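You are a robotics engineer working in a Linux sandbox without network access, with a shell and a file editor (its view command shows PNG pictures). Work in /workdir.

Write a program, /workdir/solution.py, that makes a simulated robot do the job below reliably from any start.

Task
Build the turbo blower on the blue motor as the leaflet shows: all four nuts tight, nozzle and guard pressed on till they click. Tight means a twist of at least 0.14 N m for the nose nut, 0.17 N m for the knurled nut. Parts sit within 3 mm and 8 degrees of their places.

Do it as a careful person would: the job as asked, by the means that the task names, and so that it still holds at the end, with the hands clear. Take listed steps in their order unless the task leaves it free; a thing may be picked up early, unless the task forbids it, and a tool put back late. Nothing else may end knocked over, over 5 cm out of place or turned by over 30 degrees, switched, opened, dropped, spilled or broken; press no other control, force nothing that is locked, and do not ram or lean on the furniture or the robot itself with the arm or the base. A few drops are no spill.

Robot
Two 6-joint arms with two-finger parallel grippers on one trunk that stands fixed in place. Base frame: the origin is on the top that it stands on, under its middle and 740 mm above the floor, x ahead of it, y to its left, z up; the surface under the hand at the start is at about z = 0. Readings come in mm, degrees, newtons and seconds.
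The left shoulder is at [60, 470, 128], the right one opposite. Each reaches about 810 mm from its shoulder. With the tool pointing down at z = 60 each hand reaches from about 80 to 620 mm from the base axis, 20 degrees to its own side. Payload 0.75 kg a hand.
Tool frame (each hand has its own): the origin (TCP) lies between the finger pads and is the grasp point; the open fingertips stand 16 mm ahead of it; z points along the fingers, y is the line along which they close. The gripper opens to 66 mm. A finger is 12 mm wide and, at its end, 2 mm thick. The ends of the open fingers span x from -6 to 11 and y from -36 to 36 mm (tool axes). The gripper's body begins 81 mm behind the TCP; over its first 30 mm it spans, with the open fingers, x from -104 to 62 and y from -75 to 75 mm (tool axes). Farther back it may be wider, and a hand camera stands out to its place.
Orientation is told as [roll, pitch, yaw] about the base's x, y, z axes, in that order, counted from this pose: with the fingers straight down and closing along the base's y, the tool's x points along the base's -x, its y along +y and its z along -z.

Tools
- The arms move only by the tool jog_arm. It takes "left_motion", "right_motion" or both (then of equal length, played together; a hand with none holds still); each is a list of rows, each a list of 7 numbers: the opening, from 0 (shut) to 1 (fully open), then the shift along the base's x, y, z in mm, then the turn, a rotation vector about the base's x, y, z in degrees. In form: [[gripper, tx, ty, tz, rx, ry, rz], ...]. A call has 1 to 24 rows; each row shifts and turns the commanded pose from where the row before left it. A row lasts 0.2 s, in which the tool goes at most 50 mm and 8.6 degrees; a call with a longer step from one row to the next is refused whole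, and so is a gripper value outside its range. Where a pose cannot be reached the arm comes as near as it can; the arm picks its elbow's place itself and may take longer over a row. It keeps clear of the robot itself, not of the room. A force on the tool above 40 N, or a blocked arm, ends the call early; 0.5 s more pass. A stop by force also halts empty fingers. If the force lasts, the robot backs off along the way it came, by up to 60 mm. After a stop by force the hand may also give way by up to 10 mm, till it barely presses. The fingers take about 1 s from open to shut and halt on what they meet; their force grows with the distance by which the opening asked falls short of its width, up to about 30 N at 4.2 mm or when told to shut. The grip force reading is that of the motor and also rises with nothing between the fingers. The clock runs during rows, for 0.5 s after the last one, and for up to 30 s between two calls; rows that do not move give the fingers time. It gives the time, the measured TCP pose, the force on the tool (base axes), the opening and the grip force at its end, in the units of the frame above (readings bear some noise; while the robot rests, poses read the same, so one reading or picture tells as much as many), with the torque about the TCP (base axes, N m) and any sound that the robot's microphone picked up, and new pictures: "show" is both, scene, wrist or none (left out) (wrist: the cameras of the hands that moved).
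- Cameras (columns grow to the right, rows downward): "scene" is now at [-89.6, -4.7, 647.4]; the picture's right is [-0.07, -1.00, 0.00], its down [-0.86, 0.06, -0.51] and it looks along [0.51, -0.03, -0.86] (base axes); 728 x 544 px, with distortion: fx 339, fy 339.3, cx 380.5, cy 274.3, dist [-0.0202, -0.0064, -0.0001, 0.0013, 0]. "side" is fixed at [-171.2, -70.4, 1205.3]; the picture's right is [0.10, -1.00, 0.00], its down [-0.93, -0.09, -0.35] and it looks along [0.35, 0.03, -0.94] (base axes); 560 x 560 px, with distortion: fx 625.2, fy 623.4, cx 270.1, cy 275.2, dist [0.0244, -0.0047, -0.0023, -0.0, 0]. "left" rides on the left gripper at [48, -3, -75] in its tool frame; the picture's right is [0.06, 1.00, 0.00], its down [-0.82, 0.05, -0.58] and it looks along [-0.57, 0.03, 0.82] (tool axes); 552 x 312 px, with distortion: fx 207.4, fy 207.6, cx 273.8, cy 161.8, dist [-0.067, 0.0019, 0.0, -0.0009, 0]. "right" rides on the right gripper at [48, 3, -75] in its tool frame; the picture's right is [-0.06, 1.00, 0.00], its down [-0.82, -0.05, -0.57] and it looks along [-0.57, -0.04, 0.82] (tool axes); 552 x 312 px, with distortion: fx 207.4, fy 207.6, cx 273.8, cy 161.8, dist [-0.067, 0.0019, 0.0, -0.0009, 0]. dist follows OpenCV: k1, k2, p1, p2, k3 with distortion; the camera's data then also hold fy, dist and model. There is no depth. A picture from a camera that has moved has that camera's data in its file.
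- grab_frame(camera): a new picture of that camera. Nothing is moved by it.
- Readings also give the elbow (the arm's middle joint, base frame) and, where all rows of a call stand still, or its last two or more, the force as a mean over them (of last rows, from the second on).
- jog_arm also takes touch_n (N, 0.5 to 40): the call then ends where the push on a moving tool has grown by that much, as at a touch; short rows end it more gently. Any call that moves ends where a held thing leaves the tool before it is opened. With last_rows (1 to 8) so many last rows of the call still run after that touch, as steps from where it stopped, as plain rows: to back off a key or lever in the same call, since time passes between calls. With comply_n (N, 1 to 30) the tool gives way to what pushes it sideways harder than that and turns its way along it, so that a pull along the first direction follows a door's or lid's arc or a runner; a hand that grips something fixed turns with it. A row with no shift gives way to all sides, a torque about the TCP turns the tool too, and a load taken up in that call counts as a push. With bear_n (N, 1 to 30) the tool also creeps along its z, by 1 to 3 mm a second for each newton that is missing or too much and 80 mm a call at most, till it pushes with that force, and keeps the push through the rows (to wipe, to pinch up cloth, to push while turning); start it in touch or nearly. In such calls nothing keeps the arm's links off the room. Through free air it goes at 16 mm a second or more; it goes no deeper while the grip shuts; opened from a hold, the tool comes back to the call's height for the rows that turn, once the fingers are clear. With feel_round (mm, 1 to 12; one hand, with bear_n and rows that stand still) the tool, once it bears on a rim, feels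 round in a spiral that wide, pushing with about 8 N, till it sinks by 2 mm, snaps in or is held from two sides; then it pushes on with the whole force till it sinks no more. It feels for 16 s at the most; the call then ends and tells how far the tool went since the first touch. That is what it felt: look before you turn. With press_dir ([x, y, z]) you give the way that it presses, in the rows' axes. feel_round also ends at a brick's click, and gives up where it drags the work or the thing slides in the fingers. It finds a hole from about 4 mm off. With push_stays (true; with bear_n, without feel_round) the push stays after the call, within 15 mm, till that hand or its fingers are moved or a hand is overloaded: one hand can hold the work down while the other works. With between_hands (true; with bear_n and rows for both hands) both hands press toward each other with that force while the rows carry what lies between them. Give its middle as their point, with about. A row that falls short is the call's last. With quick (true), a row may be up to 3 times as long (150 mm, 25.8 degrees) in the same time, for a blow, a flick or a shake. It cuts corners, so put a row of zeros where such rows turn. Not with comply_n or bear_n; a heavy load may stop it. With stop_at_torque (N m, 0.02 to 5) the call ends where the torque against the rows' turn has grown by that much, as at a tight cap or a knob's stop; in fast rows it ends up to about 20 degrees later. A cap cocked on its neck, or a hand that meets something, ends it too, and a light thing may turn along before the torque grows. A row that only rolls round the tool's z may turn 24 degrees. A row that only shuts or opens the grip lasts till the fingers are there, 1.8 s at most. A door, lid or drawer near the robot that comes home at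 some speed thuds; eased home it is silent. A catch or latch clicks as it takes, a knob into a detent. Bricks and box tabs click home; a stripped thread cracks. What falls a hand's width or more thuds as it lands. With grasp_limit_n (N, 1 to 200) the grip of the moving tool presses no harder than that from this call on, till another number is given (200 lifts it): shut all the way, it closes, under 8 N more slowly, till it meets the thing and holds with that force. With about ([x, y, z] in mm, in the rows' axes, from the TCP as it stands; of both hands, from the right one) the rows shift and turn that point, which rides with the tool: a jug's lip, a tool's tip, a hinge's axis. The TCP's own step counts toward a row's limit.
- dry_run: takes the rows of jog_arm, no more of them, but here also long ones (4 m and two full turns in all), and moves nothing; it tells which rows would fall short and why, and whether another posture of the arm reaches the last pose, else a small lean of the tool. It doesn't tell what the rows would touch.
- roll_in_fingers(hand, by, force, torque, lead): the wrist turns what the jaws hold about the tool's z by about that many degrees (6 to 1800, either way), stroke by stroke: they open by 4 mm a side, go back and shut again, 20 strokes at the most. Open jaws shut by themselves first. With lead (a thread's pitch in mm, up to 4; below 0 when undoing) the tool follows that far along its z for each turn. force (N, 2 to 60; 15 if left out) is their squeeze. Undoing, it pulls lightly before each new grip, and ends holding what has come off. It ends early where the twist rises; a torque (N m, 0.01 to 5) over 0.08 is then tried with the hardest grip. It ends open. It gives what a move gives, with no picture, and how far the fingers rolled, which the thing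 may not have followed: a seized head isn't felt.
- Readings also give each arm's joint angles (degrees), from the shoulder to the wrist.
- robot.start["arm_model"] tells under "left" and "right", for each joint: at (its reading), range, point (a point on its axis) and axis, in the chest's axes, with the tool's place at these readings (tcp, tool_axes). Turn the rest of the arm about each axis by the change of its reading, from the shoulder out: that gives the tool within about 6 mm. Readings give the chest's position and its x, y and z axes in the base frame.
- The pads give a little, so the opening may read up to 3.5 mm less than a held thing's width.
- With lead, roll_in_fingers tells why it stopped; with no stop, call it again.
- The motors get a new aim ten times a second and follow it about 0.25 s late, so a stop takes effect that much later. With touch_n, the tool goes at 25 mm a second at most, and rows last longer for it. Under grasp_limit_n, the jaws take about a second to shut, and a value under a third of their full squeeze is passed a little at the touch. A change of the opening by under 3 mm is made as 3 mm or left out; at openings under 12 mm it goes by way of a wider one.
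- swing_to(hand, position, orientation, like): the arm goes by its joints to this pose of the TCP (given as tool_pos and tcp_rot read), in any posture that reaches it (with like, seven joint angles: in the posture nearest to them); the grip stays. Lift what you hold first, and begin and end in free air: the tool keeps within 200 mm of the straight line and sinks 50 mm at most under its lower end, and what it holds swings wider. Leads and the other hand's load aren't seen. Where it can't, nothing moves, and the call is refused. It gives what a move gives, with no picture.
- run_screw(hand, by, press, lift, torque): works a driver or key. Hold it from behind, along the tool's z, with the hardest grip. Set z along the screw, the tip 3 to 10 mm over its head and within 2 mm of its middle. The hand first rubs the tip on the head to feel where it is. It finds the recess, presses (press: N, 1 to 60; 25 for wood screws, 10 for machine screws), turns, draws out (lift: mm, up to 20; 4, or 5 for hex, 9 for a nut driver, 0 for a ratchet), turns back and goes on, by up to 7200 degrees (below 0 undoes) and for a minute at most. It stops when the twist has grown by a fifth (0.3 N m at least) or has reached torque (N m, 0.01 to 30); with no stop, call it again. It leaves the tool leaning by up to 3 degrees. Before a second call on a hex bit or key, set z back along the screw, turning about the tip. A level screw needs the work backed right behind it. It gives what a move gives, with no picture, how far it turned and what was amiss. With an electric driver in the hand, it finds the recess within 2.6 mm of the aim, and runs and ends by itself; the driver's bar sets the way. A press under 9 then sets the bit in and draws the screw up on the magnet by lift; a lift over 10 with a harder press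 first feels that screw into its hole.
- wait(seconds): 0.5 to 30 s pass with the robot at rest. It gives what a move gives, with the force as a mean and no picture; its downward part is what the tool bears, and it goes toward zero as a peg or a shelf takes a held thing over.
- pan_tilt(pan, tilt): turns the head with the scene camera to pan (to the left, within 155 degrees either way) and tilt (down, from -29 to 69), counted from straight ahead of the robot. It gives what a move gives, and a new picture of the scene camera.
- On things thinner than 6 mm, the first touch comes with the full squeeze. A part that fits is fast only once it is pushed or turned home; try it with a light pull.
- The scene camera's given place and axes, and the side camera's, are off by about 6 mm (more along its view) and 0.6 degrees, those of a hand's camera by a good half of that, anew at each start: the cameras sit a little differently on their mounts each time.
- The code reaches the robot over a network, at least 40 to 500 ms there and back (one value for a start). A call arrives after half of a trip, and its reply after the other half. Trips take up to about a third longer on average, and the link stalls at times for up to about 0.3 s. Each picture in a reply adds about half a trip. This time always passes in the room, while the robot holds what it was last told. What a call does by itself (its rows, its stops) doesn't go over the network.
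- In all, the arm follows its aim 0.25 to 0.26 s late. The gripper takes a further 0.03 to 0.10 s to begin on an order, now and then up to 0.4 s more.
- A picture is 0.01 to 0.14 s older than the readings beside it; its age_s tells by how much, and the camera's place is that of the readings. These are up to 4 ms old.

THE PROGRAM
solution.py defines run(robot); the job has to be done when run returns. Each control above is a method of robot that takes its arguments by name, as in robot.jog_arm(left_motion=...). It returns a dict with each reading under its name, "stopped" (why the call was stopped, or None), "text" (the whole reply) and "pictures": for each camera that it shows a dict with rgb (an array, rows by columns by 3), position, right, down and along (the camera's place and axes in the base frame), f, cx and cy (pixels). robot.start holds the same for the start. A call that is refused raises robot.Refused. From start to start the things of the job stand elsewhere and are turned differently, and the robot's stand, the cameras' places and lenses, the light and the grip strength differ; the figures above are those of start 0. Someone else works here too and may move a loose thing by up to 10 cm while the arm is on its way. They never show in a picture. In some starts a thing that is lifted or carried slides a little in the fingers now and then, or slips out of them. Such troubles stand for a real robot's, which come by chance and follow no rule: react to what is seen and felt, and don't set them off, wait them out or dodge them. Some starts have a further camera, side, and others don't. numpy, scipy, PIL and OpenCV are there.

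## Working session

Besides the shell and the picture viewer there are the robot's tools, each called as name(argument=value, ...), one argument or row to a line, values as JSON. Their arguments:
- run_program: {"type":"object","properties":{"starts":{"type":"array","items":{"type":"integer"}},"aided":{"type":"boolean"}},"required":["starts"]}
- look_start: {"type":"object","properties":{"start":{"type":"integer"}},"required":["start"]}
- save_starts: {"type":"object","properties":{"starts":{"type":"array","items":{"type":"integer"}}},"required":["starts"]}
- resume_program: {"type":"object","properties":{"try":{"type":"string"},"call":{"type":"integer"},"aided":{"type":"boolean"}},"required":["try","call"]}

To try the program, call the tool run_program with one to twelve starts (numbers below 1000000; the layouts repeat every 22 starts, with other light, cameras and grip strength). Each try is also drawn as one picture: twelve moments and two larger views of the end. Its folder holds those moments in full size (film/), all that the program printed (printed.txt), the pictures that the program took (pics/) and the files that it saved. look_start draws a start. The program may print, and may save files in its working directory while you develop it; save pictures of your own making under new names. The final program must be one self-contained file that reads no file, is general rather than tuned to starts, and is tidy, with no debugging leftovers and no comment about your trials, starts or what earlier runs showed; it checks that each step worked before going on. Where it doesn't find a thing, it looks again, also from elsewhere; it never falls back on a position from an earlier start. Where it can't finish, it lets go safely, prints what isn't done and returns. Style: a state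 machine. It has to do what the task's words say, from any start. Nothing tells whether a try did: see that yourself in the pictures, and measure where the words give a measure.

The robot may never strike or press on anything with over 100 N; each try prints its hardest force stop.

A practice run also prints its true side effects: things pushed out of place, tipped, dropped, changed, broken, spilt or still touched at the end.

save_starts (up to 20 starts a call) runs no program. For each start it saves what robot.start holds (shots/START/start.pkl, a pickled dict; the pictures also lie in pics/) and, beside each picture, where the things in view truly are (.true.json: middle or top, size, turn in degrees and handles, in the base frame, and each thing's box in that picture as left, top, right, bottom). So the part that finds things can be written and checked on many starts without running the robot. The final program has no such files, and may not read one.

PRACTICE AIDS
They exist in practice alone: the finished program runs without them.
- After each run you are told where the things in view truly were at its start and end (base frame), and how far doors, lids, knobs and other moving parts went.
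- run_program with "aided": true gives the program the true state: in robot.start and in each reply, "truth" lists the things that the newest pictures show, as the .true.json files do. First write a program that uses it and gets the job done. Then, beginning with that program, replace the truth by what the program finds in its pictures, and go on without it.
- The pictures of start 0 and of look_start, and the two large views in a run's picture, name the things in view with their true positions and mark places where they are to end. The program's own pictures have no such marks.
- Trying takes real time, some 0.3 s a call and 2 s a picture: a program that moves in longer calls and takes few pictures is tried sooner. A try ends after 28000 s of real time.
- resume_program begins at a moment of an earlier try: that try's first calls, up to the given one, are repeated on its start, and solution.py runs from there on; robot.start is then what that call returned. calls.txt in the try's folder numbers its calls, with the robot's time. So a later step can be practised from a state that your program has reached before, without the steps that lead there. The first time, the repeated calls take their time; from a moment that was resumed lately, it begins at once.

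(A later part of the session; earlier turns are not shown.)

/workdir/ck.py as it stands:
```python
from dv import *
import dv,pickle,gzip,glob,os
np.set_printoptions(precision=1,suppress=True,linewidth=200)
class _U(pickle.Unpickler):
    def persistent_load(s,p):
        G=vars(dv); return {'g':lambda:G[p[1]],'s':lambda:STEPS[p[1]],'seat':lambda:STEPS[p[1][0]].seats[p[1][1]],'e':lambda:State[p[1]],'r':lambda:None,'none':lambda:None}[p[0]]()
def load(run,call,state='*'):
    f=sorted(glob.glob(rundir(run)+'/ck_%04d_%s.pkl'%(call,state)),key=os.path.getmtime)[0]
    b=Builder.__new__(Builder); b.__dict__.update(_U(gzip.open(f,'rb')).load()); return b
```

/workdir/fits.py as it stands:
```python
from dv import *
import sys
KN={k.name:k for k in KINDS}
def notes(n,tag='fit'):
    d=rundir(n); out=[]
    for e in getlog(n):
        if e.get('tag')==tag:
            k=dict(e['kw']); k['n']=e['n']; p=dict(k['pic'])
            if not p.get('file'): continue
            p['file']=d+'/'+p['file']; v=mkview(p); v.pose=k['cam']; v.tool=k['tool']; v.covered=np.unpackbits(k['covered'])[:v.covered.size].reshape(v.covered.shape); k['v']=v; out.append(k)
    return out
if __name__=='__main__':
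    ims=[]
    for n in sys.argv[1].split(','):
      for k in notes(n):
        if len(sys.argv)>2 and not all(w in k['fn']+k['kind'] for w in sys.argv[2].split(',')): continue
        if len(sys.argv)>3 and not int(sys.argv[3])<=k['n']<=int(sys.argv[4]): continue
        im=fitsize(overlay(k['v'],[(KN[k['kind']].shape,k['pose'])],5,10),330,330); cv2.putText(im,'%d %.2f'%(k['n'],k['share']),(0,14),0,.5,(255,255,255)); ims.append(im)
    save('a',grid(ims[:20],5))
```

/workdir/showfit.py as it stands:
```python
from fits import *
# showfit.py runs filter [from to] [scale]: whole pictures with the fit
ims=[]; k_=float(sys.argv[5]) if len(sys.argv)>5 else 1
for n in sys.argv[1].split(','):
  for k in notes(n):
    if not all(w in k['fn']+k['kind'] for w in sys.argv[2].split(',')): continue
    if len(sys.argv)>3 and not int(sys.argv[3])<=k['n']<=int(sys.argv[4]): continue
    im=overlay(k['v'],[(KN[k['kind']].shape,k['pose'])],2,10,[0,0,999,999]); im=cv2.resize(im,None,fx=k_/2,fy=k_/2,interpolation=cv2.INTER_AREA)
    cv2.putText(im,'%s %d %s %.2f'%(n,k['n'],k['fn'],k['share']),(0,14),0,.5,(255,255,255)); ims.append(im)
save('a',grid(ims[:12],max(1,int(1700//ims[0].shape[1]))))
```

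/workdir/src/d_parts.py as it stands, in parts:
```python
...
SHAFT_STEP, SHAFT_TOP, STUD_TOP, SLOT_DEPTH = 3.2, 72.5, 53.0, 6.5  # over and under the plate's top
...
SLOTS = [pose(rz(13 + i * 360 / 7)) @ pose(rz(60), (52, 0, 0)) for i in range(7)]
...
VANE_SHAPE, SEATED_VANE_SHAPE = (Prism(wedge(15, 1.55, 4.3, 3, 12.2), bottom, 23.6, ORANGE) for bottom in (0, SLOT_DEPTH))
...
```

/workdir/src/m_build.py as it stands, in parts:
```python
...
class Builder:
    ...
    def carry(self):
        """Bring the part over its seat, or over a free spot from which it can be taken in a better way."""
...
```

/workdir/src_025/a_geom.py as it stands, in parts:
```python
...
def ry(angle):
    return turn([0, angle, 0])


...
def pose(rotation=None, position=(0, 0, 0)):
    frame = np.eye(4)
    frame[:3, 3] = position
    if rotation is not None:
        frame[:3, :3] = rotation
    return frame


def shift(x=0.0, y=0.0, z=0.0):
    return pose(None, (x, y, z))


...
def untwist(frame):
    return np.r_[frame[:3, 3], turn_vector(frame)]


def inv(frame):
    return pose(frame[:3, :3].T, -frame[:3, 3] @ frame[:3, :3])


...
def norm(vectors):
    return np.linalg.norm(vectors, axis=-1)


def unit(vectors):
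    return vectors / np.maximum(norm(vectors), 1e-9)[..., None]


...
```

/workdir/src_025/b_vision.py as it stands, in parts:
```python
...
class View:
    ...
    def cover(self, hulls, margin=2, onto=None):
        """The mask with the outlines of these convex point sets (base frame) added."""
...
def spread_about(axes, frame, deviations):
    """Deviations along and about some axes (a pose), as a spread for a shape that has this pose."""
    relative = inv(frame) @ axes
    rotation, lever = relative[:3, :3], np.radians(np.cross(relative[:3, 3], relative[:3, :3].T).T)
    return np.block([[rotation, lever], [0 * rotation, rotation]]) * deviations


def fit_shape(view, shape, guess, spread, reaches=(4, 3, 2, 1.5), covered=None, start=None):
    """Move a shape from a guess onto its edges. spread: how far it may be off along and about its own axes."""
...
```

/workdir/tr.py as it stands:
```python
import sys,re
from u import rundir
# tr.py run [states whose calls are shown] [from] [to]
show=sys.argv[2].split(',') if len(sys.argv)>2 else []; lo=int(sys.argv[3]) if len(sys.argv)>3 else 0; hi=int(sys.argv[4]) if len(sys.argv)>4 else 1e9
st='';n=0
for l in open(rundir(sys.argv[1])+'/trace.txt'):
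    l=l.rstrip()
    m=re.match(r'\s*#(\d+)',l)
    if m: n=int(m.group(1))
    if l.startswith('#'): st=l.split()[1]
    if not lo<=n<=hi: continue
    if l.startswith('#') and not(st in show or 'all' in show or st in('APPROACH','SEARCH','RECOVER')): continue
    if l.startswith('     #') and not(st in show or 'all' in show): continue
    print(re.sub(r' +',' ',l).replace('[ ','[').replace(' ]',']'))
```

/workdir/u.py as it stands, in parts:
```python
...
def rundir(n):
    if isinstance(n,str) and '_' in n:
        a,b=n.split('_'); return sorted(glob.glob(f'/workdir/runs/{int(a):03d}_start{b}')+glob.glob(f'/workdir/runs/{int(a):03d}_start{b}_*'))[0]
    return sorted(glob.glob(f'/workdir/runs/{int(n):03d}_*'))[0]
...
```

```bash
cd /workdir && python tr.py 33_0 all 163 175 | cut -c1-170; python tr.py 33_1 all 212 225| cut -c1-170; python tr.py 33_2 all 134 147| cut -c1-170; python tr.py 33_8 all 244 259| cut -c1-170
```

```text
 #164 l rows 30 w 7.3 gf 30 F [11. -24. 2.] rel [9.3 -0.1 17.3 -0.1 -7.2 -0.2]
 in_hand diffuser vane share 0.69 n 46 seen 1.00 [0.3 0. -0.1 -0.2 -0.5 0.] near 0.69 far 0.66 [0.5 -0. -0.2 -0.2 -0.7 -0.] at [279.8 -89. 104.8] TRUE c[280. -89. 108.] z
#164 SLOT diffuser vane left 13 cpu 35
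 #165 l rows 3 w 7.3 gf 30 F [-6. 16. -2.] rel [10.1 0. 13.7 0.2 -7.5 -0.]
 #166 l rows 5 w 7.3 gf 30 F [2. -2. 5.] rel [11.6 0.4 8.4 0.2 -7.7 0.1]
 #167 l rows 7 w 7.3 gf 30 F [10. -26. -1.] rel [1.1 -0.1 3.3 0.1 -7.9 -0.2]
 #168 l rows 5 w 7.3 gf 30 F [2. -6. -3.] rel [-0.1 -0.6 6.7 -0.1 -7.2 -0.2]
 #169 l rows 4 w 7.3 gf 30 F [-8. 21. 0.] rel [-0.2 1.8 5.6 0.2 -0.5 -0.]
 #170 l rows 5 w 7.3 gf 30 F [-7. 22. -2.] rel [0.9 0.7 1.7 0.1 0. -0.3]
 #171 l rows 3 w 8.0 gf 6 F [-6. 15. -2.] rel [2.2 0.3 2.1 0.1 -0.3 0.1]
 #172 l rows 3 w 8.4 gf 3 F [6. -12. 11.] rel [1.7 0.3 -3.1 0.3 -0.3 -0.2]
#172 RELEASE diffuser vane left 13 cpu 35
 #173 l rows 3 w 16.4 gf 0 F [-5. 10. 2.] at [276. -87. 101.]
 #174 l rows 4 w 16.4 gf 0 F [-0. -2. -7.] at [276. -86. 126.]
#174 CHECK diffuser vane left 13 cpu 35
 #175 l rows 1 w 16.4 gf 0 F [1. -2. -7.] at [276. -86. 127.]
 on_motor diffuser vane share 0.60 n 45 seen 0.99 [-0.1 0.4 0.2 0.1 -0.2 -1.1] near 0.60 far 0.70 [-1.6 0.7 2.6 1.6 -3.3 -0.6] at [278.8 -81. 88.] TRUE c[280. -83. 90.] z
#175 NEXT diffuser vane left 12 cpu 35
 #213 l rows 25 w 7.0 gf 33 F [11. -23. 1.] rel [8.5 -0.3 15. -0. -7.8 -0.2]
 in_hand diffuser vane share 0.64 n 43 seen 1.00 [-0.1 0.3 -0.1 0.5 0.1 0.4] near 0.64 far 0.72 [2.2 0.6 -1.5 0.9 -1.6 0.6] at [280.8 -87.4 102.4] TRUE c[280. -90. 103.] 
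#213 SLOT diffuser vane left 12 cpu 38
 #214 l rows 3 w 7.0 gf 33 F [-1. -0. 4.] rel [9.4 1.5 12.8 -0.1 -8. 0.1]
 #215 l rows 2 w 7.0 gf 33 F [-10. 23. -5.] rel [11.3 0.5 13. -0.1 -8. 0.1]
 #216 l rows 5 w 7.0 gf 33 F [1. -3. 7.] rel [12. -1. 7.3 -0. -8.4 -0.2]
 #217 l rows 7 w 7.0 gf 34 F [10. -24. 2.] rel [-0.2 0.5 3.2 -0. -8.3 -0.2]
 #218 l rows 5 w 6.8 gf 33 F [5. -11. -3.] rel [-1.2 0.4 2.8 -0.1 -7.3 -0.1]
 #219 l rows 4 w 6.8 gf 33 F [-9. 24. -2.] rel [-1.3 0.3 0.3 0.4 -0.3 0.2]
 #220 l rows 5 w 6.8 gf 33 F [-7. 19. 2.] rel [0. 0.5 -0.3 -0. -0.1 0.1]
 #221 l rows 3 w 7.7 gf 6 F [-7. 19. 2.] rel [1. 0.5 -0.1 -0. -0.3 0.1]
 #222 l rows 3 w 8.1 gf 4 F [3. -4. 9.] rel [2.3 0.9 -2.3 0.2 -0.7 0.2]
#222 RELEASE diffuser vane left 12 cpu 38
 #223 l rows 3 w 16.1 gf 0 F [-1. 3. -1.] at [281. -85. 105.]
 #224 l rows 4 w 16.1 gf 0 F [-0. 2. -10.] at [280. -83. 120.]
#224 CHECK diffuser vane left 12 cpu 38
 #225 l rows 1 w 16.1 gf 0 F [0. 1. -9.] at [280. -83. 121.]
 on_motor diffuser vane share 0.46 n 35 seen 1.00 [-0.2 0.1 0.2 -0.1 -0.1 -1.9] near 0.46 far 0.66 [0.5 -1.6 1.8 -4.2 -6.5 -1.9] at [280.7 -81. 88.] TRUE c[280. -84. 90.]
#225 NEXT diffuser vane left 11 cpu 38
 #135 l rows 38 w 7.3 gf 33 F [2. -3. 6.] rel [11.6 -2.4 23.3 0.1 -8.4 0.2]
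 in_hand diffuser vane share 0.72 n 48 seen 1.00 [-0.4 0.2 -0.3 0.3 0.4 0.1] near 0.72 far 0.84 [1.7 0.5 -2.8 0.7 -1.2 -0.1] at [230.1 8.4 110.8] TRUE c[228. 6. 110.] z[9
#135 SLOT diffuser vane left 14 cpu 32
 #136 l rows 3 w 7.3 gf 33 F [1. -3. 6.] rel [10.2 -2.2 15.5 0.4 -8. 0.2]
 #137 l rows 2 w 7.3 gf 34 F [-2. 1. 5.] rel [11.3 0.4 14.3 0.2 -8.4 0.2]
 #138 l rows 5 w 7.3 gf 33 F [-1. 0. 9.] rel [12. 0.7 7.7 0.2 -8.7 0.1]
 #139 l rows 7 w 7.2 gf 33 F [5. -17. 3.] rel [-1.1 0.5 4.9 -0. -8.2 0.1]
 #140 l rows 5 w 7.2 gf 33 F [-1. 5. 1.] rel [-0.9 0.4 3.4 0.1 -7.4 0.4]
 #141 l rows 4 w 7.2 gf 33 F [-6. 19. -1.] rel [-1. 0.3 0.7 0.2 -0.5 0.2]
 #142 l rows 5 w 7.2 gf 33 F [-8. 22. -0.] rel [-1.1 0.3 0.8 -0. 0.2 0.3]
 #143 l rows 3 w 7.9 gf 5 F [-2. 4. 6.] rel [-0.7 0.6 0.5 0.1 0.1 0.3]
 #144 l rows 3 w 8.4 gf 4 F [-4. 6. 5.] rel [0.9 0.5 -3.4 0. -0.4 0.2]
#144 RELEASE diffuser vane left 14 cpu 32
 #145 l rows 3 w 16.4 gf 0 F [-0. 0. 6.] at [233. 10. 100.]
 #146 l rows 4 w 16.4 gf 0 F [0. 0. -8.] at [233. 10. 123.]
#146 CHECK diffuser vane left 14 cpu 32
 #147 l rows 1 w 16.4 gf 0 F [1. -1. -8.] at [233. 10. 124.]
 on_motor diffuser vane share 0.84 n 64 seen 1.00 [-3.1 -0.7 4.7 -5.2 11.5 -0.3] near 0.40 far 0.84 [-3.1 -0.7 4.7 -5.2 11.5 -0.3] at [231.1 18.9 92.2] TRUE c[230. 17. 90
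#147 NEXT diffuser vane left 13 cpu 32
 #245 l rows 26 w 7.3 gf 33 F [1. -4. 5.] rel [10.4 1.7 20.4 0.2 -7.9 0.3]
 in_hand diffuser vane share 0.63 n 29 seen 1.00 [-0.2 0. 0. -0. -0. -0.] near 0.63 far 0.70 [-1.1 0.1 2.8 -0.3 1. 0.1] at [327. -112.2 108.3] TRUE c[329. -105. 109.] z[9
#245 SLOT diffuser vane left 10 cpu 37
 #246 l rows 3 w 7.3 gf 33 F [0. -4. 5.] rel [10.1 1.9 15.2 0.1 -8. 0.3]
 #247 l rows 2 w 7.3 gf 33 F [-6. 24. -3.] rel [10.9 -1.3 15.5 0.1 -8.1 0.1]
 #248 l rows 2 w 7.3 gf 33 F [7. -24. 1.] rel [9.7 0.3 10. 0.3 -7.8 -0.]
 #249 l rows 2 w 7.3 gf 33 F [-5. 19. -5.] rel [10.7 -0.9 15.6 0. -7.8 -0.1]
 #250 l rows 5 w 7.3 gf 34 F [1. -6. 6.] rel [11.7 -0.7 6.9 -0.1 -8. -0.1]
 #251 l rows 7 w 7.3 gf 33 F [8. -25. -0.] rel [-0.8 -0.4 3.4 0.3 -7.8 0.1]
 #252 l rows 5 w 7.3 gf 33 F [-5. 22. -3.] rel [-0.6 -0.9 5.7 -0.2 -7.1 -0.1]
 #253 l rows 4 w 7.3 gf 33 F [-8. 23. -1.] rel [-0.2 -2.4 7.1 -0.6 -0.4 -0.3]
 #254 l rows 5 w 7.3 gf 33 F [-6. 26. -3.] rel [1.1 0.5 1.6 -0.1 0.2 0.1]
 #255 l rows 3 w 8.1 gf 6 F [-5. 21. -3.] rel [1. 0.4 1.6 -0.1 0.2 0.1]
 #256 l rows 3 w 8.4 gf 4 F [-0. 6. 2.] rel [2.1 0.1 -2.1 0.1 -0.2 -0.2]
#256 RELEASE diffuser vane left 10 cpu 37
 #257 l rows 3 w 16.2 gf 0 F [-5. 21. -1.] at [317. -107. 98.]
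 #258 l rows 4 w 16.2 gf 0 F [1. 2. -8.] at [314. -107. 123.]
#258 CHECK diffuser vane left 10 cpu 37
 #259 l rows 1 w 16.2 gf 0 F [-0. 2. -7.] at [314. -108. 124.]
 on_motor diffuser vane share 0.76 n 35 seen 1.00 [2. -0.3 0.3 0.1 0.7 0.6] near 0.76 far 0.83 [0.8 0.1 7.2 -0.2 1.1 -0.8] at [320.3 -110. 88.1] TRUE c[320. -102. 92.] z[
#259 NEXT impeller left 9 cpu 38
```

```bash
cd /workdir && cat dv.py && cat > vt.py <<'E'
from fits import *
from ck import load
import glob,pickle
np.set_printoptions(precision=1,suppress=True,linewidth=200)
R=[]
for s in (0,1,2,8,4,6):
    run='33_%d'%s
    f=sorted(glob.glob(rundir(run)+'/ck_*_NEXT.pkl'))[0]; b=load(run,int(f.split('ck_')[1][:4]),'NEXT')
    motor=b.room.motor
    for k in notes(run):
        v=k['v']
        if v.tool is None: continue
        for t in k['truth']:
            if 'vane' in t['name'] and 86<t['centre'][2]<94:
                seat=min((motor@sl@shift(z=-SLOT_DEPTH) for sl in SLOTS),key=lambda f:norm(f[:2,3]-t['centre'][:2]))
                eye=carry(inv(seat),v.pose[:3,3])-(0,0,20)
                if norm(eye)>200 or abs(unit(eye)[1])<0.4 or k['kind']!='diffuser vane' and k['fn']!='on_motor': continue
                cov=v.covered
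                if k['fn']=='in_hand': cov=v.cover([carry(k['pose'],h) for h in KN[k['kind']].hulls],3)
                fits=[]
                for tilt in (0,8,-8,16,-16):
                    g=seat@shift(z=15*abs(np.sin(np.radians(tilt))))@shift(z=12)@pose(ry(tilt))@shift(z=-12)
                    fits.append(fit_shape(v,SEATED_VANE_SHAPE,seat,spread_about(seat@shift(z=12),seat,np.array([1.5,0.7,2,1.5,8,1.5])),(4,3,2,1.5,1.5),cov,g))
                best=max(fits,key=lambda f:f.share)
                if best.seen<0.8: continue
                R.append((s,k['n'],t['tilt'],unit(eye),norm(eye),untwist(inv(seat@shift(z=12))@best.pose@shift(z=12)),best.share,fits[0].share))
pickle.dump(R,open('vt.pkl','wb'))
for lo,hi in ((0.4,0.55),(0.55,0.7),(0.7,1)):
    for bad in (0,1):
        A=[r for r in R if lo<abs(r[3][1])<=hi and (r[2]>3)==bad]
        if A:
            X=np.array([r[5] for r in A]); print(lo,'bad' if bad else 'good',len(A),'mean',X.mean(0),'sd',X.std(0),'|tilt| pct',np.percentile(abs(X[:,4]),(0,5,50,95,100)),'share',np.percentile([r[6] for r in A],(0,5,50)).round(2).tolist())
for r in R:
    if r[2]>3: print(r[:3],r[3].round(2).tolist(),r[5],'%.2f'%r[6])
E
python vt.py | head -50
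```

```text
import glob as _g
from ef import *
import ef as _ef
for _f in sorted(_g.glob('/workdir/src/[a-y]_*.py')): exec(compile(open(_f).read(),_f,'exec'))
def mkview(p): rgb(p); return View(p)
def overlay(v,items,k=4,pad=12,box=None,covered=None):
    im=up((np.clip(v.colour,0,1)*255).astype(np.uint8),k); A=[]
    for shape,T in items:
        tc=inv(v.pose)@T; e=shape.edges(inv(tc)[:3,3]); at,n=e.in_picture(v,tc); ok=v.shows(at,covered); A.append(at)
        if ok.sum():
            o,f=find_steps(v,at,n,e.cue,1.5); good=f&(abs(o)<.8)
            draw(im,at[ok&good],k,(0,255,255),1); draw(im,at[ok&~good],k,(255,0,255),1)
    if box is None:
        A=np.vstack(A); box=[*(A.min(0)-pad),*(A.max(0)+pad)]
    b=np.clip(np.array(box),0,[v.colour.shape[1]-1,v.colour.shape[0]-1]*2).astype(int)*k
    return im[b[1]:max(b[3],b[1]+4),b[0]:max(b[2],b[0]+4)]
def fitsize(im,w,h):
    s=min(w/im.shape[1],h/im.shape[0]); return cv2.resize(im,(max(1,int(im.shape[1]*s)),max(1,int(im.shape[0]*s))),interpolation=cv2.INTER_AREA if s<1 else cv2.INTER_CUBIC)
def search_xy(v,shape,T,half,step,covered=None,yaws=(0,)):
    a=np.arange(-half,half+.01,step); best=(-9,None)
    for y in yaws:
        U=T.copy(); U[:3,:3]=rz(y)@T[:3,:3]; e=shape.edges(carry(inv(U),v.pose[:3,3])); e=e[::max(1,len(e.points)//70)]
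        F=np.array([shift(x,y)@U for x in a for y in a]); s=edge_scores(v,e,F,covered)
        if s.max()>best[0]: best=(s.max(),F[s.argmax()])
    return best
0.4 good 34 mean [ 0.2 -0.3 -1.5 -1.2  0.7  0.1] sd [0.4 0.4 0.6 1.3 1.3 0.9] |tilt| pct [0.1 0.1 1.  2.6 4.4] share [0.58, 0.74, 0.92]
0.55 good 23 mean [ 0.3 -0.3 -1.4 -1.9 -0.4  0.2] sd [0.6 0.4 0.6 1.6 1.  0.5] |tilt| pct [0.1 0.1 0.7 2.1 3.1] share [0.28, 0.5, 0.91]
0.7 good 13 mean [ 0.3  0.1 -0.7  0.4 -1.1 -0.2] sd [0.8 0.5 0.5 2.8 1.7 0.9] |tilt| pct [0.  0.1 1.6 3.8 4.8] share [0.38, 0.38, 0.58]
```

```bash
cd /workdir && sed -i "s/if norm(eye)>200 or abs(unit(eye)\[1\])<0.4 or k\['kind'\]!='diffuser vane' and k\['fn'\]!='on_motor': continue/if norm(eye)>240 or k['fn'] not in('on_motor','in_hand'): continue/; s/for lo,hi in ((0.4/for lo,hi in ((0,0.2),(0.2,0.4),(0.4/" vt.py && python vt.py | cut -c1-200 | head -70
```

```text
0 good 88 mean [-0.2  0.1  0.4 -0.1  0.3  0.2] sd [1.  0.4 1.9 1.8 7.3 0.8] |tilt| pct [ 0.   0.2  3.6 14.9 19.8] share [0.15, 0.73, 0.87]
0 bad 9 mean [ 0.   0.3  2.   0.7  5.9 -0. ] sd [1.7 0.5 2.1 2.8 6.9 1.1] |tilt| pct [ 2.2  3.2  8.2 13.7 15.1] share [0.63, 0.65, 0.75]
0.2 good 47 mean [-0.3 -0.  -0.8  0.2  0.3 -0. ] sd [0.5 0.5 1.  1.6 2.6 0.6] |tilt| pct [ 0.1  0.2  1.4  4.5 10.9] share [0.81, 0.85, 0.93]
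0.2 bad 4 mean [ 0.7  0.4  0.2  2.3 12.4 -0.9] sd [0.4 0.3 0.9 1.5 6.1 0.8] |tilt| pct [ 8.7  8.7  9.  20.9 22.9] share [0.82, 0.83, 0.89]
0.4 good 38 mean [ 0.1 -0.3 -1.5 -1.2  0.9  0. ] sd [0.4 0.4 0.6 1.2 1.5 0.9] |tilt| pct [0.1 0.1 1.2 4.2 4.4] share [0.54, 0.69, 0.92]
0.55 good 25 mean [ 0.3 -0.4 -1.5 -2.2 -0.5  0.2] sd [0.7 0.3 0.5 1.5 1.  0.5] |tilt| pct [0.1 0.1 0.7 2.3 3.1] share [0.48, 0.54, 0.93]
0.55 bad 1 mean [ 0.6 -0.4  2.3 -0.  19.  -0.6] sd [0. 0. 0. 0. 0. 0.] |tilt| pct [19. 19. 19. 19. 19.] share [0.69, 0.69, 0.69]
0.7 good 10 mean [ 0.   0.  -0.7  0.3 -0.8 -0.1] sd [0.4 0.5 0.8 2.9 2.2 0.7] |tilt| pct [0.  0.1 1.2 4.5 5.4] share [0.0, 0.01, 0.63]
(0, 175, 9) [-0.57, -0.05, 0.82] [ 0.1 -0.3  1.8 -5.1 15.1  0.7] 0.80
(0, 339, 9) [-0.67, 0.14, 0.72] [-1.3  0.9  1.1  2.   2.2 -0.3] 0.75
(0, 342, 9) [-0.53, 0.11, 0.84] [ 0.8  0.2  0.5  1.6 10.1  0.4] 0.68
(0, 343, 9) [-0.7, 0.1, 0.71] [0.2 0.2 1.  2.8 9.  0.3] 0.78
(0, 345, 9) [-0.31, 0.17, 0.93] [ 1.3  0.7 -0.1  3.6  8.2 -1. ] 0.67
(1, 225, 9) [-0.64, -0.04, 0.77] [-3.5 -0.4  4.9 -3.  11.5 -1.6] 0.63
(2, 147, 9) [-0.37, -0.03, 0.93] [-1.4  0.4  6.1  0.3 -4.6  2.2] 0.70
(2, 240, 9) [0.2, 0.32, 0.93] [ 1.   0.6 -0.  -0.2  8.8  0.3] 0.82
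(2, 255, 9) [0.07, 0.36, 0.93] [ 0.9  0.1 -0.8  3.8  9.3 -2. ] 0.89
(2, 258, 9) [0.06, 0.28, 0.96] [ 0.8  0.7 -0.1  2.9  8.7 -1. ] 0.99
(2, 262, 9) [-0.31, 0.17, 0.94] [ 1.4  1.  -0.3  3.6  8.1 -1.1] 0.80
(8, 259, 18) [0.01, 0.03, 1.0] [ 2.3 -0.1  2.7  0.1 -6.6  0.3] 0.85
(8, 279, 18) [-0.0, 0.23, 0.97] [-0.   0.   1.6  2.5 22.9 -1. ] 0.88
(8, 281, 18) [-0.35, 0.65, 0.67] [ 0.6 -0.4  2.3 -0.  19.  -0.6] 0.69
```

```bash
cd /workdir && sed -n 1,45p src/g_cal.py; python tr.py 33_1 GRASP 225 400 | grep -v "^ stock" | cut -c1-200 | tail -75
```

```text
# ---------------------------------------------------------------- finding the motor, and the arms' errors by it

def grid_of(half, step):
    marks = np.arange(-(half // step), half // step + 1) * step
    return np.stack([*np.meshgrid(marks, marks), np.zeros((len(marks),) * 2)], -1).reshape(-1, 3)


def shifted(frame, offsets):
    frames = np.repeat(frame[None], len(offsets), 0)
    frames[:, :3, 3] += offsets
    return frames


def find_plate(view, guess, half, depths=(0,)):
    """The motor's slotted plate within so many mm of a guess: first its rim, then its slots, then both together."""
    frames = shifted(guess, np.concatenate([grid_of(half, 3) + depth * UP for depth in depths]))
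    scores = edge_scores(view, Edges.circle(PLATE_RADIUS, 0, GREY, 14), frames)
    best = Fit(guess)
    for _ in range(4):
        rim = frames[scores.argmax()]
        scores[norm(frames[:, :3, 3] - rim[:3, 3]) < 9] = -1
        turned = np.concatenate([shifted(rim @ pose(rz(yaw)), grid_of(6, 2)) for yaw in range(-24, 25, 2)])
        start = turned[edge_scores(view, SLOT_EDGES[::3], turned).argmax()]
        fit = fit_shape(view, PLATE, start, PLATE_SPREAD, (6, 6, 5, 4, 3, 2, 1.5, 1.5))
        best = max(best, fit, key=lambda f: f.share)
        if best.share > 0.85:
            break
    return best


PLATE_SPREAD = np.array([8, 8, 12, 4, 4, 4])
MOUNT_SPREAD = np.array([3, 3, 3, 0.4, 0.4, 0.4])
ARM_SPREAD = np.r_[np.full(6, 2.0), MOUNT_SPREAD]


def weighting(information, spread, floor):
    """The matrix that scales a pose's error by how well a fit has told it."""
    covariance = np.linalg.inv(information + 0.01 * np.eye(6)) * np.outer(spread, spread) + np.diag(np.square(floor))
    return np.linalg.cholesky(np.linalg.inv(covariance)).T


def looking_at(arm, solids, targets, reaches, strain, room):
    """Easy poses of the tool, with so much room round the hand, in each of which its camera has a target in sight."""
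    random, size = np.random.default_rng(0), len(targets)
    yaw, pitch, roll = random.uniform((-150, -50, -35), (150, 65, 35), (size, 3)).T
#315 APPROACH diffuser vane left 10 cpu 62
 examine diffuser vane share 0.89 n 55 seen 1.00 [-0.3 -0.1 0.2 -0.1 -0.8 0.1] at [428. -8.5 -3.5] TRUE c[426. -8. 3.] z[-3. 10.] yaw 81 tilt 90
#317 APPROACH diffuser vane left 10 cpu 63
 examine diffuser vane share 0.92 n 57 seen 1.00 [0.7 -0.3 -0. -0.1 -0.5 0.] at [427.5 -2.4 -3.7] TRUE c[426. -8. 3.] z[-3. 10.] yaw 81 tilt 90
#319 GRASP diffuser vane left 10 cpu 63
 #320 r rows 6 w 41.8 gf 0 F [-15. -14. 2.] rel [-0.2 -1.7 -18.8 0.5 -0.2 -0.3]
 sharpen diffuser vane share 0.69 n 43 seen 1.00 [-0.6 0.7 0.5 0.1 0.5 0.] at [427.9 -3. -3.1] TRUE c[426. -8. 3.] z[-3. 10.] yaw 81 tilt 90
 #321 r rows 7 w 42.0 gf 1 F [-8. -10. 9.] rel [-1.8 -0.6 -4.2 -0. -0.4 -0.1]
 #322 r rows 3 w 0.0 gf 26 F [6. 3. 3.] rel [-3.6 -1.1 1. -0.4 -0.4 -0.4]
!! the fingers have not closed on the diffuser vane
#322 RECOVER diffuser vane left 10 cpu 64
#326 APPROACH diffuser vane left 10 cpu 64
 examine diffuser vane share 0.71 n 44 seen 1.00 [0.8 -1.8 0.9 0.1 0.9 -0.1] at [428.6 4.1 1.4] TRUE c[427. 1. 3.] z[-3. 10.] yaw 90 tilt 90
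#327 APPROACH diffuser vane left 10 cpu 65
 examine diffuser vane share 0.96 n 50 seen 1.00 [-0. 1.7 -0.5 -0. -0. 0.] at [428.1 3.1 3.1] TRUE c[427. 1. 3.] z[-3. 10.] yaw 90 tilt 90
#328 GRASP diffuser vane left 10 cpu 65
 #329 r rows 6 w 42.0 gf 0 F [4. 2. 5.] rel [0.6 -0.5 -17.9 0.2 -0.2 -0.2]
 sharpen diffuser vane share 0.85 n 62 seen 0.91 [0.3 -1. 0.2 -0.1 -0.3 -0.] at [428.3 3.4 2.1] TRUE c[427. 1. 3.] z[-3. 10.] yaw 90 tilt 90
 #330 r rows 7 w 42.5 gf 1 F [13. 9. 15.] rel [-0.1 -1.9 -1.4 0.3 -0.2 -0.1]
 #331 r rows 3 w 0.0 gf 25 F [3. 2. 6.] rel [0.5 -0.7 2.9 0.1 -0.1 -0.2]
!! the fingers have not closed on the diffuser vane
#331 RECOVER diffuser vane left 10 cpu 65
#335 APPROACH diffuser vane left 10 cpu 66
 examine diffuser vane share 0.94 n 58 seen 1.00 [-0.6 -1.2 -0. 0.5 5.1 -0.] at [426.8 16.6 1.9] TRUE c[427. 14. 3.] z[-3. 10.] yaw 95 tilt 90
#336 APPROACH diffuser vane left 10 cpu 67
 examine diffuser vane share 0.76 n 47 seen 1.00 [-1. -1.6 0.6 -0.1 -1.1 0.] at [428.5 14.4 0.1] TRUE c[427. 14. 3.] z[-3. 10.] yaw 95 tilt 90
#338 GRASP diffuser vane left 10 cpu 68
 #339 l rows 6 w 42.0 gf 0 F [-10. 10. 2.] rel [1.4 -1.8 -20.2 0.3 -0.2 0.2]
 sharpen diffuser vane share 0.87 n 54 seen 1.00 [1.4 0.3 -1.2 -0.1 -0.9 0.] at [427.2 15.4 0.5] TRUE c[427. 14. 3.] z[-3. 10.] yaw 95 tilt 90
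 #340 l rows 2 w 42.0 gf 0 F [18. -18. -0.] rel [0.5 -0.2 -17.3 -0. -0. 0.1]
 #341 l rows 7 w 42.7 gf 2 F [0. 4. 14.] rel [1. 3.7 -1.4 -0.1 0.3 0.1]
 #342 l rows 3 w 0.0 gf 25 F [4. -2. 10.] rel [0.1 0.1 -2. 0.8 -0.4 0.2]
!! the fingers have not closed on the diffuser vane
#342 RECOVER diffuser vane left 10 cpu 68
#346 APPROACH diffuser vane left 10 cpu 68
 examine diffuser vane share 0.75 n 64 seen 1.00 [-0.6 -0.4 0.2 0.3 2.9 -0.] at [428.5 2.3 -0.3] TRUE c[429. 2. 3.] z[-3. 10.] yaw 97 tilt 90
#348 APPROACH diffuser vane left 10 cpu 69
 examine diffuser vane share 0.88 n 75 seen 1.00 [0.2 0.1 0.8 0.1 1. 0.] at [428.9 4.4 -0.2] TRUE c[429. 2. 3.] z[-3. 10.] yaw 97 tilt 90
#352 GRASP diffuser vane left 10 cpu 70
 #353 r rows 6 w 42.0 gf 0 F [3. 3. 6.] rel [-0.9 -0.4 -17.5 0.1 0.2 -0.1]
 sharpen diffuser vane share 0.72 n 61 seen 1.00 [-0.3 0.4 -0.4 -0.1 -0.7 0.1] at [428.6 3.8 0.2] TRUE c[429. 2. 3.] z[-3. 10.] yaw 97 tilt 90
 #354 r rows 7 w 42.2 gf 1 F [2. -1. 11.] rel [-0.2 1.8 -1.3 0. 0.2 -0.1]
 #355 r rows 3 w 0.0 gf 26 F [-4. -6. 5.] rel [0.1 2.7 2.5 -0.1 0. -0.1]
!! the fingers have not closed on the diffuser vane
#355 RECOVER diffuser vane left 10 cpu 70
#359 APPROACH diffuser vane left 10 cpu 71
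 examine diffuser vane share 0.89 n 76 seen 1.00 [1.7 -1.9 -0.2 -0. 0.5 -0.1] at [427.5 18.4 1.4] TRUE c[427. 16. 3.] z[-3. 10.] yaw 104 tilt 90
#360 APPROACH diffuser vane left 10 cpu 72
 examine diffuser vane share 0.94 n 58 seen 1.00 [-0.3 -1.2 0.9 -0.1 -1.7 -0.] at [429. 16.8 0.1] TRUE c[427. 16. 3.] z[-3. 10.] yaw 104 tilt 90
#363 GRASP diffuser vane left 10 cpu 73
 #364 l rows 6 w 42.0 gf 0 F [1. -1. 5.] rel [0.4 0.1 -18.7 0.1 0. 0.]
 sharpen diffuser vane share 0.88 n 46 seen 1.00 [0.8 1.6 -1.1 -0.1 -0.2 -0.] at [427.8 17.1 1.8] TRUE c[427. 16. 3.] z[-3. 10.] yaw 104 tilt 90
 #365 l rows 7 w 42.0 gf 1 F [10. -9. 11.] rel [-0.4 -0.1 0.9 0.2 -0.1 0.1]
 #366 l rows 3 w 13.6 gf 33 F [-6. 9. 9.] rel [0.4 -2. -5.1 0.9 -0.1 0.5]
!! the fingers have not closed on the diffuser vane
#366 RECOVER diffuser vane left 10 cpu 73
#370 APPROACH diffuser vane left 10 cpu 73
 examine diffuser vane share 0.80 n 63 seen 0.99 [0.3 -0.9 0.5 -0.1 -1.9 -0.] at [433.4 4.5 2.2] TRUE c[432. 2. 3.] z[-3. 10.] yaw 103 tilt 90
#372 GRASP diffuser vane left 10 cpu 74
 #373 r rows 5 w 42.0 gf 0 F [2. 2. 5.] rel [0. -0.4 -17. 0.1 0.1 0.1]
 sharpen diffuser vane share 1.00 n 20 seen 0.25 [-0.5 0. -1. 0.1 1.2 -0.] at [432.5 4.1 2.2] TRUE c[432. 2. 3.] z[-3. 10.] yaw 103 tilt 90
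 #374 r rows 7 w 42.2 gf 0 F [1. -2. 11.] rel [0.1 -0.8 -1.1 0.1 -0.2 0.2]
 #375 r rows 3 w 0.0 gf 26 F [-7. -9. 5.] rel [-0.2 -1.5 3. 0.1 0. 0.2]
!! the fingers have not closed on the diffuser vane
#375 RECOVER diffuser vane left 10 cpu 74
#379 APPROACH diffuser vane left 10 cpu 75
 examine diffuser vane share 0.72 n 61 seen 1.00 [-0.1 -1.1 -0. -0.3 -2.6 0.] at [430.1 18.1 2.] TRUE c[429. 16. 3.] z[-3. 10.] yaw 103 tilt 90
#382 GRASP diffuser vane left 10 cpu 75
 #383 l rows 5 w 42.0 gf 0 F [4. -4. 6.] rel [0.7 0.6 -19.5 -0.2 0.2 0.2]
 sharpen diffuser vane share 0.71 n 60 seen 1.00 [-0.6 0.9 0.8 -0. -0.4 0.] at [429.5 17.4 1.] TRUE c[429. 16. 3.] z[-3. 10.] yaw 103 tilt 90
 #384 l rows 2 w 42.0 gf 0 F [-0. -0. -2.] rel [-1.4 1.3 -18.7 -0.2 0.2 0.2]
 #385 l rows 7 w 42.0 gf 0 F [-5. 9. 8.] rel [-1.4 0. -0.4 -0.2 0.1 0.]
 #386 l rows 3 w 13.2 gf 33 F [2. -1. 7.] rel [-2.1 1.4 2.7 -0.5 -0. 0.4]
!! the fingers have not closed on the diffuser vane
Not finished (the fingers have not closed on the diffuser vane). Not fitted: 1 diffuser vane, 1 impeller, 1 spacer sleeve, 1 nose nut, 1 scroll casing, 3 knurled nut, 1 nozzle, 1 guard.
```

```bash
cd /workdir && sed -n 45,60p src/g_cal.py; python showfit.py 33_1 sharpen,vane 315 400 1; cat exp_lie.py; python tr.py 33_5 none | grep -v "^ stock\|in_hand\|on_motor" | cut -c1-170 | tail -42
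```

```text
    yaw, pitch, roll = random.uniform((-150, -50, -35), (150, 65, 35), (size, 3)).T
    tools = np.tile(np.eye(4), (size, 1, 1))
    tools[:, :3, :3] = about(2, yaw) @ about(1, pitch) @ about(0, roll) @ DOWN
    sight = np.c_[random.uniform((-0.7, -0.45), (0.7, -0.2), (size, 2)), np.ones(size)]
    spot = carry(arm.mount, unit(sight) * random.uniform(*reaches, (size, 1)))
    tools[:, :3, 3] = targets - np.einsum("nij,nj->ni", tools[:, :3, :3], spot)
    tools = tools[arm.strain(tools) < strain]
    return tools[gaps(solids, tools, hand_balls(FULL_OPENING)) > room]


class Calibration:
    """The joints' zero errors, the cameras' seats and the motor's place, from views of the plate and the fingers."""

    def __init__(self, arms, room):
        self.arms, self.room = arms, room
        self.first_guess = untwist(room.motor)[[0, 1, 5]]
class Dev(Builder):
    def stop(s): return False
    def one(s):
        thing=s.thing; G=GRIPS[VANE]; arm=s.arms[0]; s.arm=arm
        trials=[(sl,over,sq) for over,sq in ((4,10),(8,10),(4,200),(8,200),(4,5),(1,10)) for sl in (30,40,50)]
        s.inspect(s.go(arm,s.planner(thing).take().tool@shift(z=-BACK_OFF),42,look=True))
        for sl,over,sq in trials:
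            best=None
            for st in stances(VANE,thing.pose):
                T=st@G.tools[G.lengthwise&G.plain]; T=kept_above(T,30,0); c=arm.strain(T)+abs(tilt_of(T)-max(sl,6))/3
                if best is None or c.min()<best[0]: best=(c.min(),T[c.argmin()])
            T=best[1]
            ok=s.inspect(s.go(arm,T@shift(z=-45),40,look=True)); before=thing.middle
            best=None
            for st in stances(VANE,thing.pose):
                U=kept_above(st@G.tools[G.lengthwise&G.plain],30,0); c=remoteness(U,T)
                if best is None or c.min()<best[0]: best=(c.min(),U[c.argmin()])
            T=best[1]
            arm.slide(shift(z=14)@T,8); arm.settle(shift(z=14)@T,FINGERTIPS,1.5,3); arm.slide(shift(z=-over)@T,4)
            z0=(arm.tool-T)[:3,3]
            arm.grip(0,sq); w=arm.width; z1=(arm.tool-T)[:3,3]
            
            w2=arm.width
            w3=0
            try:
                if w2>20: arm.slide(shift(z=20)@T,4); arm.slide(shift(z=20)@T@twist([0,0,0,0,0,15]),4); w3=arm.width; arm.slide(T,4)
            except Halted: pass
            print('RES tilt %.0f over %d sq %d'%(tilt_of(T),over,sq),ok,z0,z1,'w',w,w2,w3)
            arm.grip(40,200); arm.slide(T@shift(z=-45),8); s.inspect(arm.look())
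        return State.DONE
#213 APPROACH diffuser vane left 11 cpu 46
 examine diffuser vane share 0.98 n 83 seen 1.00 [0.3 0.4 -0.8 0.3 -0.1 -1.3] at [425.7 -6.7 11.] TRUE c[420. -6. 12.] z[0. 24.] yaw 89 tilt 0
!! the diffuser vane cannot be gripped where it lies
#217 RECOVER diffuser vane left 11 cpu 47
#219 APPROACH diffuser vane left 11 cpu 48
 examine diffuser vane share 0.63 n 39 seen 1.00 [-0.3 -0.6 -0.3 0.7 6.6 -0.] at [381.5 425.1 2.5] TRUE c[377. 427. 3.] z[-3. 10.] yaw -103 tilt 90
#223 APPROACH diffuser vane left 11 cpu 49
 examine diffuser vane share 0.71 n 60 seen 1.00 [-0.7 0.5 23.6 18.1 172.8 0.1] at [381.4 426. 2.9] TRUE c[377. 427. 3.] z[-3. 10.] yaw -103 tilt 90
#225 APPROACH diffuser vane left 11 cpu 49
 examine diffuser vane share 0.78 n 66 seen 1.00 [-0.7 -0.9 0.2 0.4 4.6 -0.] at [381.7 425.9 2.2] TRUE c[377. 427. 3.] z[-3. 10.] yaw -103 tilt 90
#227 APPROACH diffuser vane left 11 cpu 50
 examine diffuser vane share 0.68 n 58 seen 1.00 [-0.2 -0.2 0.8 -0. 0.1 0.] at [381.6 426. 1.9] TRUE c[377. 427. 3.] z[-3. 10.] yaw -103 tilt 90
 sharpen diffuser vane share 0.71 n 44 seen 1.00 [0.1 0.4 0.5 -0.2 -1.7 0.] at [381.2 426.4 2.3] TRUE c[377. 427. 3.] z[-3. 10.] yaw -103 tilt 90
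!! the fingers have not closed on the diffuser vane
#231 RECOVER diffuser vane left 11 cpu 51
#235 APPROACH diffuser vane left 11 cpu 53
 examine diffuser vane share 0.91 n 73 seen 1.00 [0. -0.5 -0.1 0.1 0.4 -0.] at [377.6 425.1 2.6] TRUE c[373. 426. 3.] z[-3. 10.] yaw -90 tilt 90
 sharpen diffuser vane share 0.71 n 37 seen 1.00 [0.1 -0.3 0.4 -0.1 0.9 -0.] at [378.1 424.9 2.9] TRUE c[373. 426. 3.] z[-3. 10.] yaw -90 tilt 90
!! the fingers have not closed on the diffuser vane
#242 RECOVER diffuser vane left 11 cpu 53
#246 APPROACH diffuser vane left 11 cpu 55
 examine diffuser vane share 0.78 n 62 seen 1.00 [0.5 -0.5 -0. -0.1 -0.7 0.] at [376.2 424.5 2.2] TRUE c[372. 425. 3.] z[-3. 10.] yaw -90 tilt 90
 sharpen diffuser vane share 0.69 n 36 seen 1.00 [-0.1 -0.4 0.3 0.1 -0.6 -0.] at [376.6 424.8 2.6] TRUE c[372. 425. 3.] z[-3. 10.] yaw -90 tilt 90
!! the fingers have not closed on the diffuser vane
#251 RECOVER diffuser vane left 11 cpu 55
#255 APPROACH diffuser vane left 11 cpu 57
 examine diffuser vane share 0.85 n 53 seen 1.00 [0.2 0.1 0.9 0.1 1. -0.] at [366.6 424.6 2.4] TRUE c[363. 426. 3.] z[-3. 10.] yaw -90 tilt 90
 sharpen diffuser vane share 0.84 n 52 seen 1.00 [-0.5 0.1 -0.1 -0.1 -0.7 0.] at [366.7 425.2 2.4] TRUE c[363. 426. 3.] z[-3. 10.] yaw -90 tilt 90
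!! the fingers have not closed on the diffuser vane
#260 RECOVER diffuser vane left 11 cpu 58
#264 APPROACH diffuser vane left 11 cpu 59
 examine diffuser vane share 0.73 n 62 seen 1.00 [0.6 -0.3 0.3 -0.2 -1.4 0.] at [367.8 424.2 2.1] TRUE c[363. 425. 3.] z[-3. 10.] yaw -90 tilt 90
 sharpen diffuser vane share 0.82 n 51 seen 1.00 [-0.3 0. 0.5 0.1 0.9 0.] at [367.3 424.3 2.1] TRUE c[363. 425. 3.] z[-3. 10.] yaw -90 tilt 90
!! stopped in row 7 (left hand): the force on the tool passed its limit at 40 N (the readings are from after the stop); the commanded pose is now the measured one
#267 RECOVER diffuser vane left 11 cpu 60
#270 APPROACH diffuser vane left 11 cpu 61
 examine diffuser vane share 0.95 n 76 seen 1.00 [-0.4 -0.2 0.1 -0. 1.1 0.] at [368.4 424.4 1.9] TRUE c[363. 425. 3.] z[-3. 10.] yaw -90 tilt 90
#272 APPROACH diffuser vane left 11 cpu 62
 examine diffuser vane share 0.75 n 64 seen 1.00 [0.3 -0.3 -0.1 0.1 1. 0.] at [367.8 423.9 1.6] TRUE c[363. 425. 3.] z[-3. 10.] yaw -90 tilt 90
 sharpen diffuser vane share 0.77 n 48 seen 1.00 [-0.1 1.4 0.5 -0.1 -1.3 0.] at [367.3 424.5 3.] TRUE c[363. 425. 3.] z[-3. 10.] yaw -90 tilt 90
!! the fingers have not closed on the diffuser vane
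Not finished (the fingers have not closed on the diffuser vane). Not fitted: 2 diffuser vane, 1 impeller, 1 spacer sleeve, 1 nose nut, 1 scroll casing, 3 knurled nut, 1 n
```

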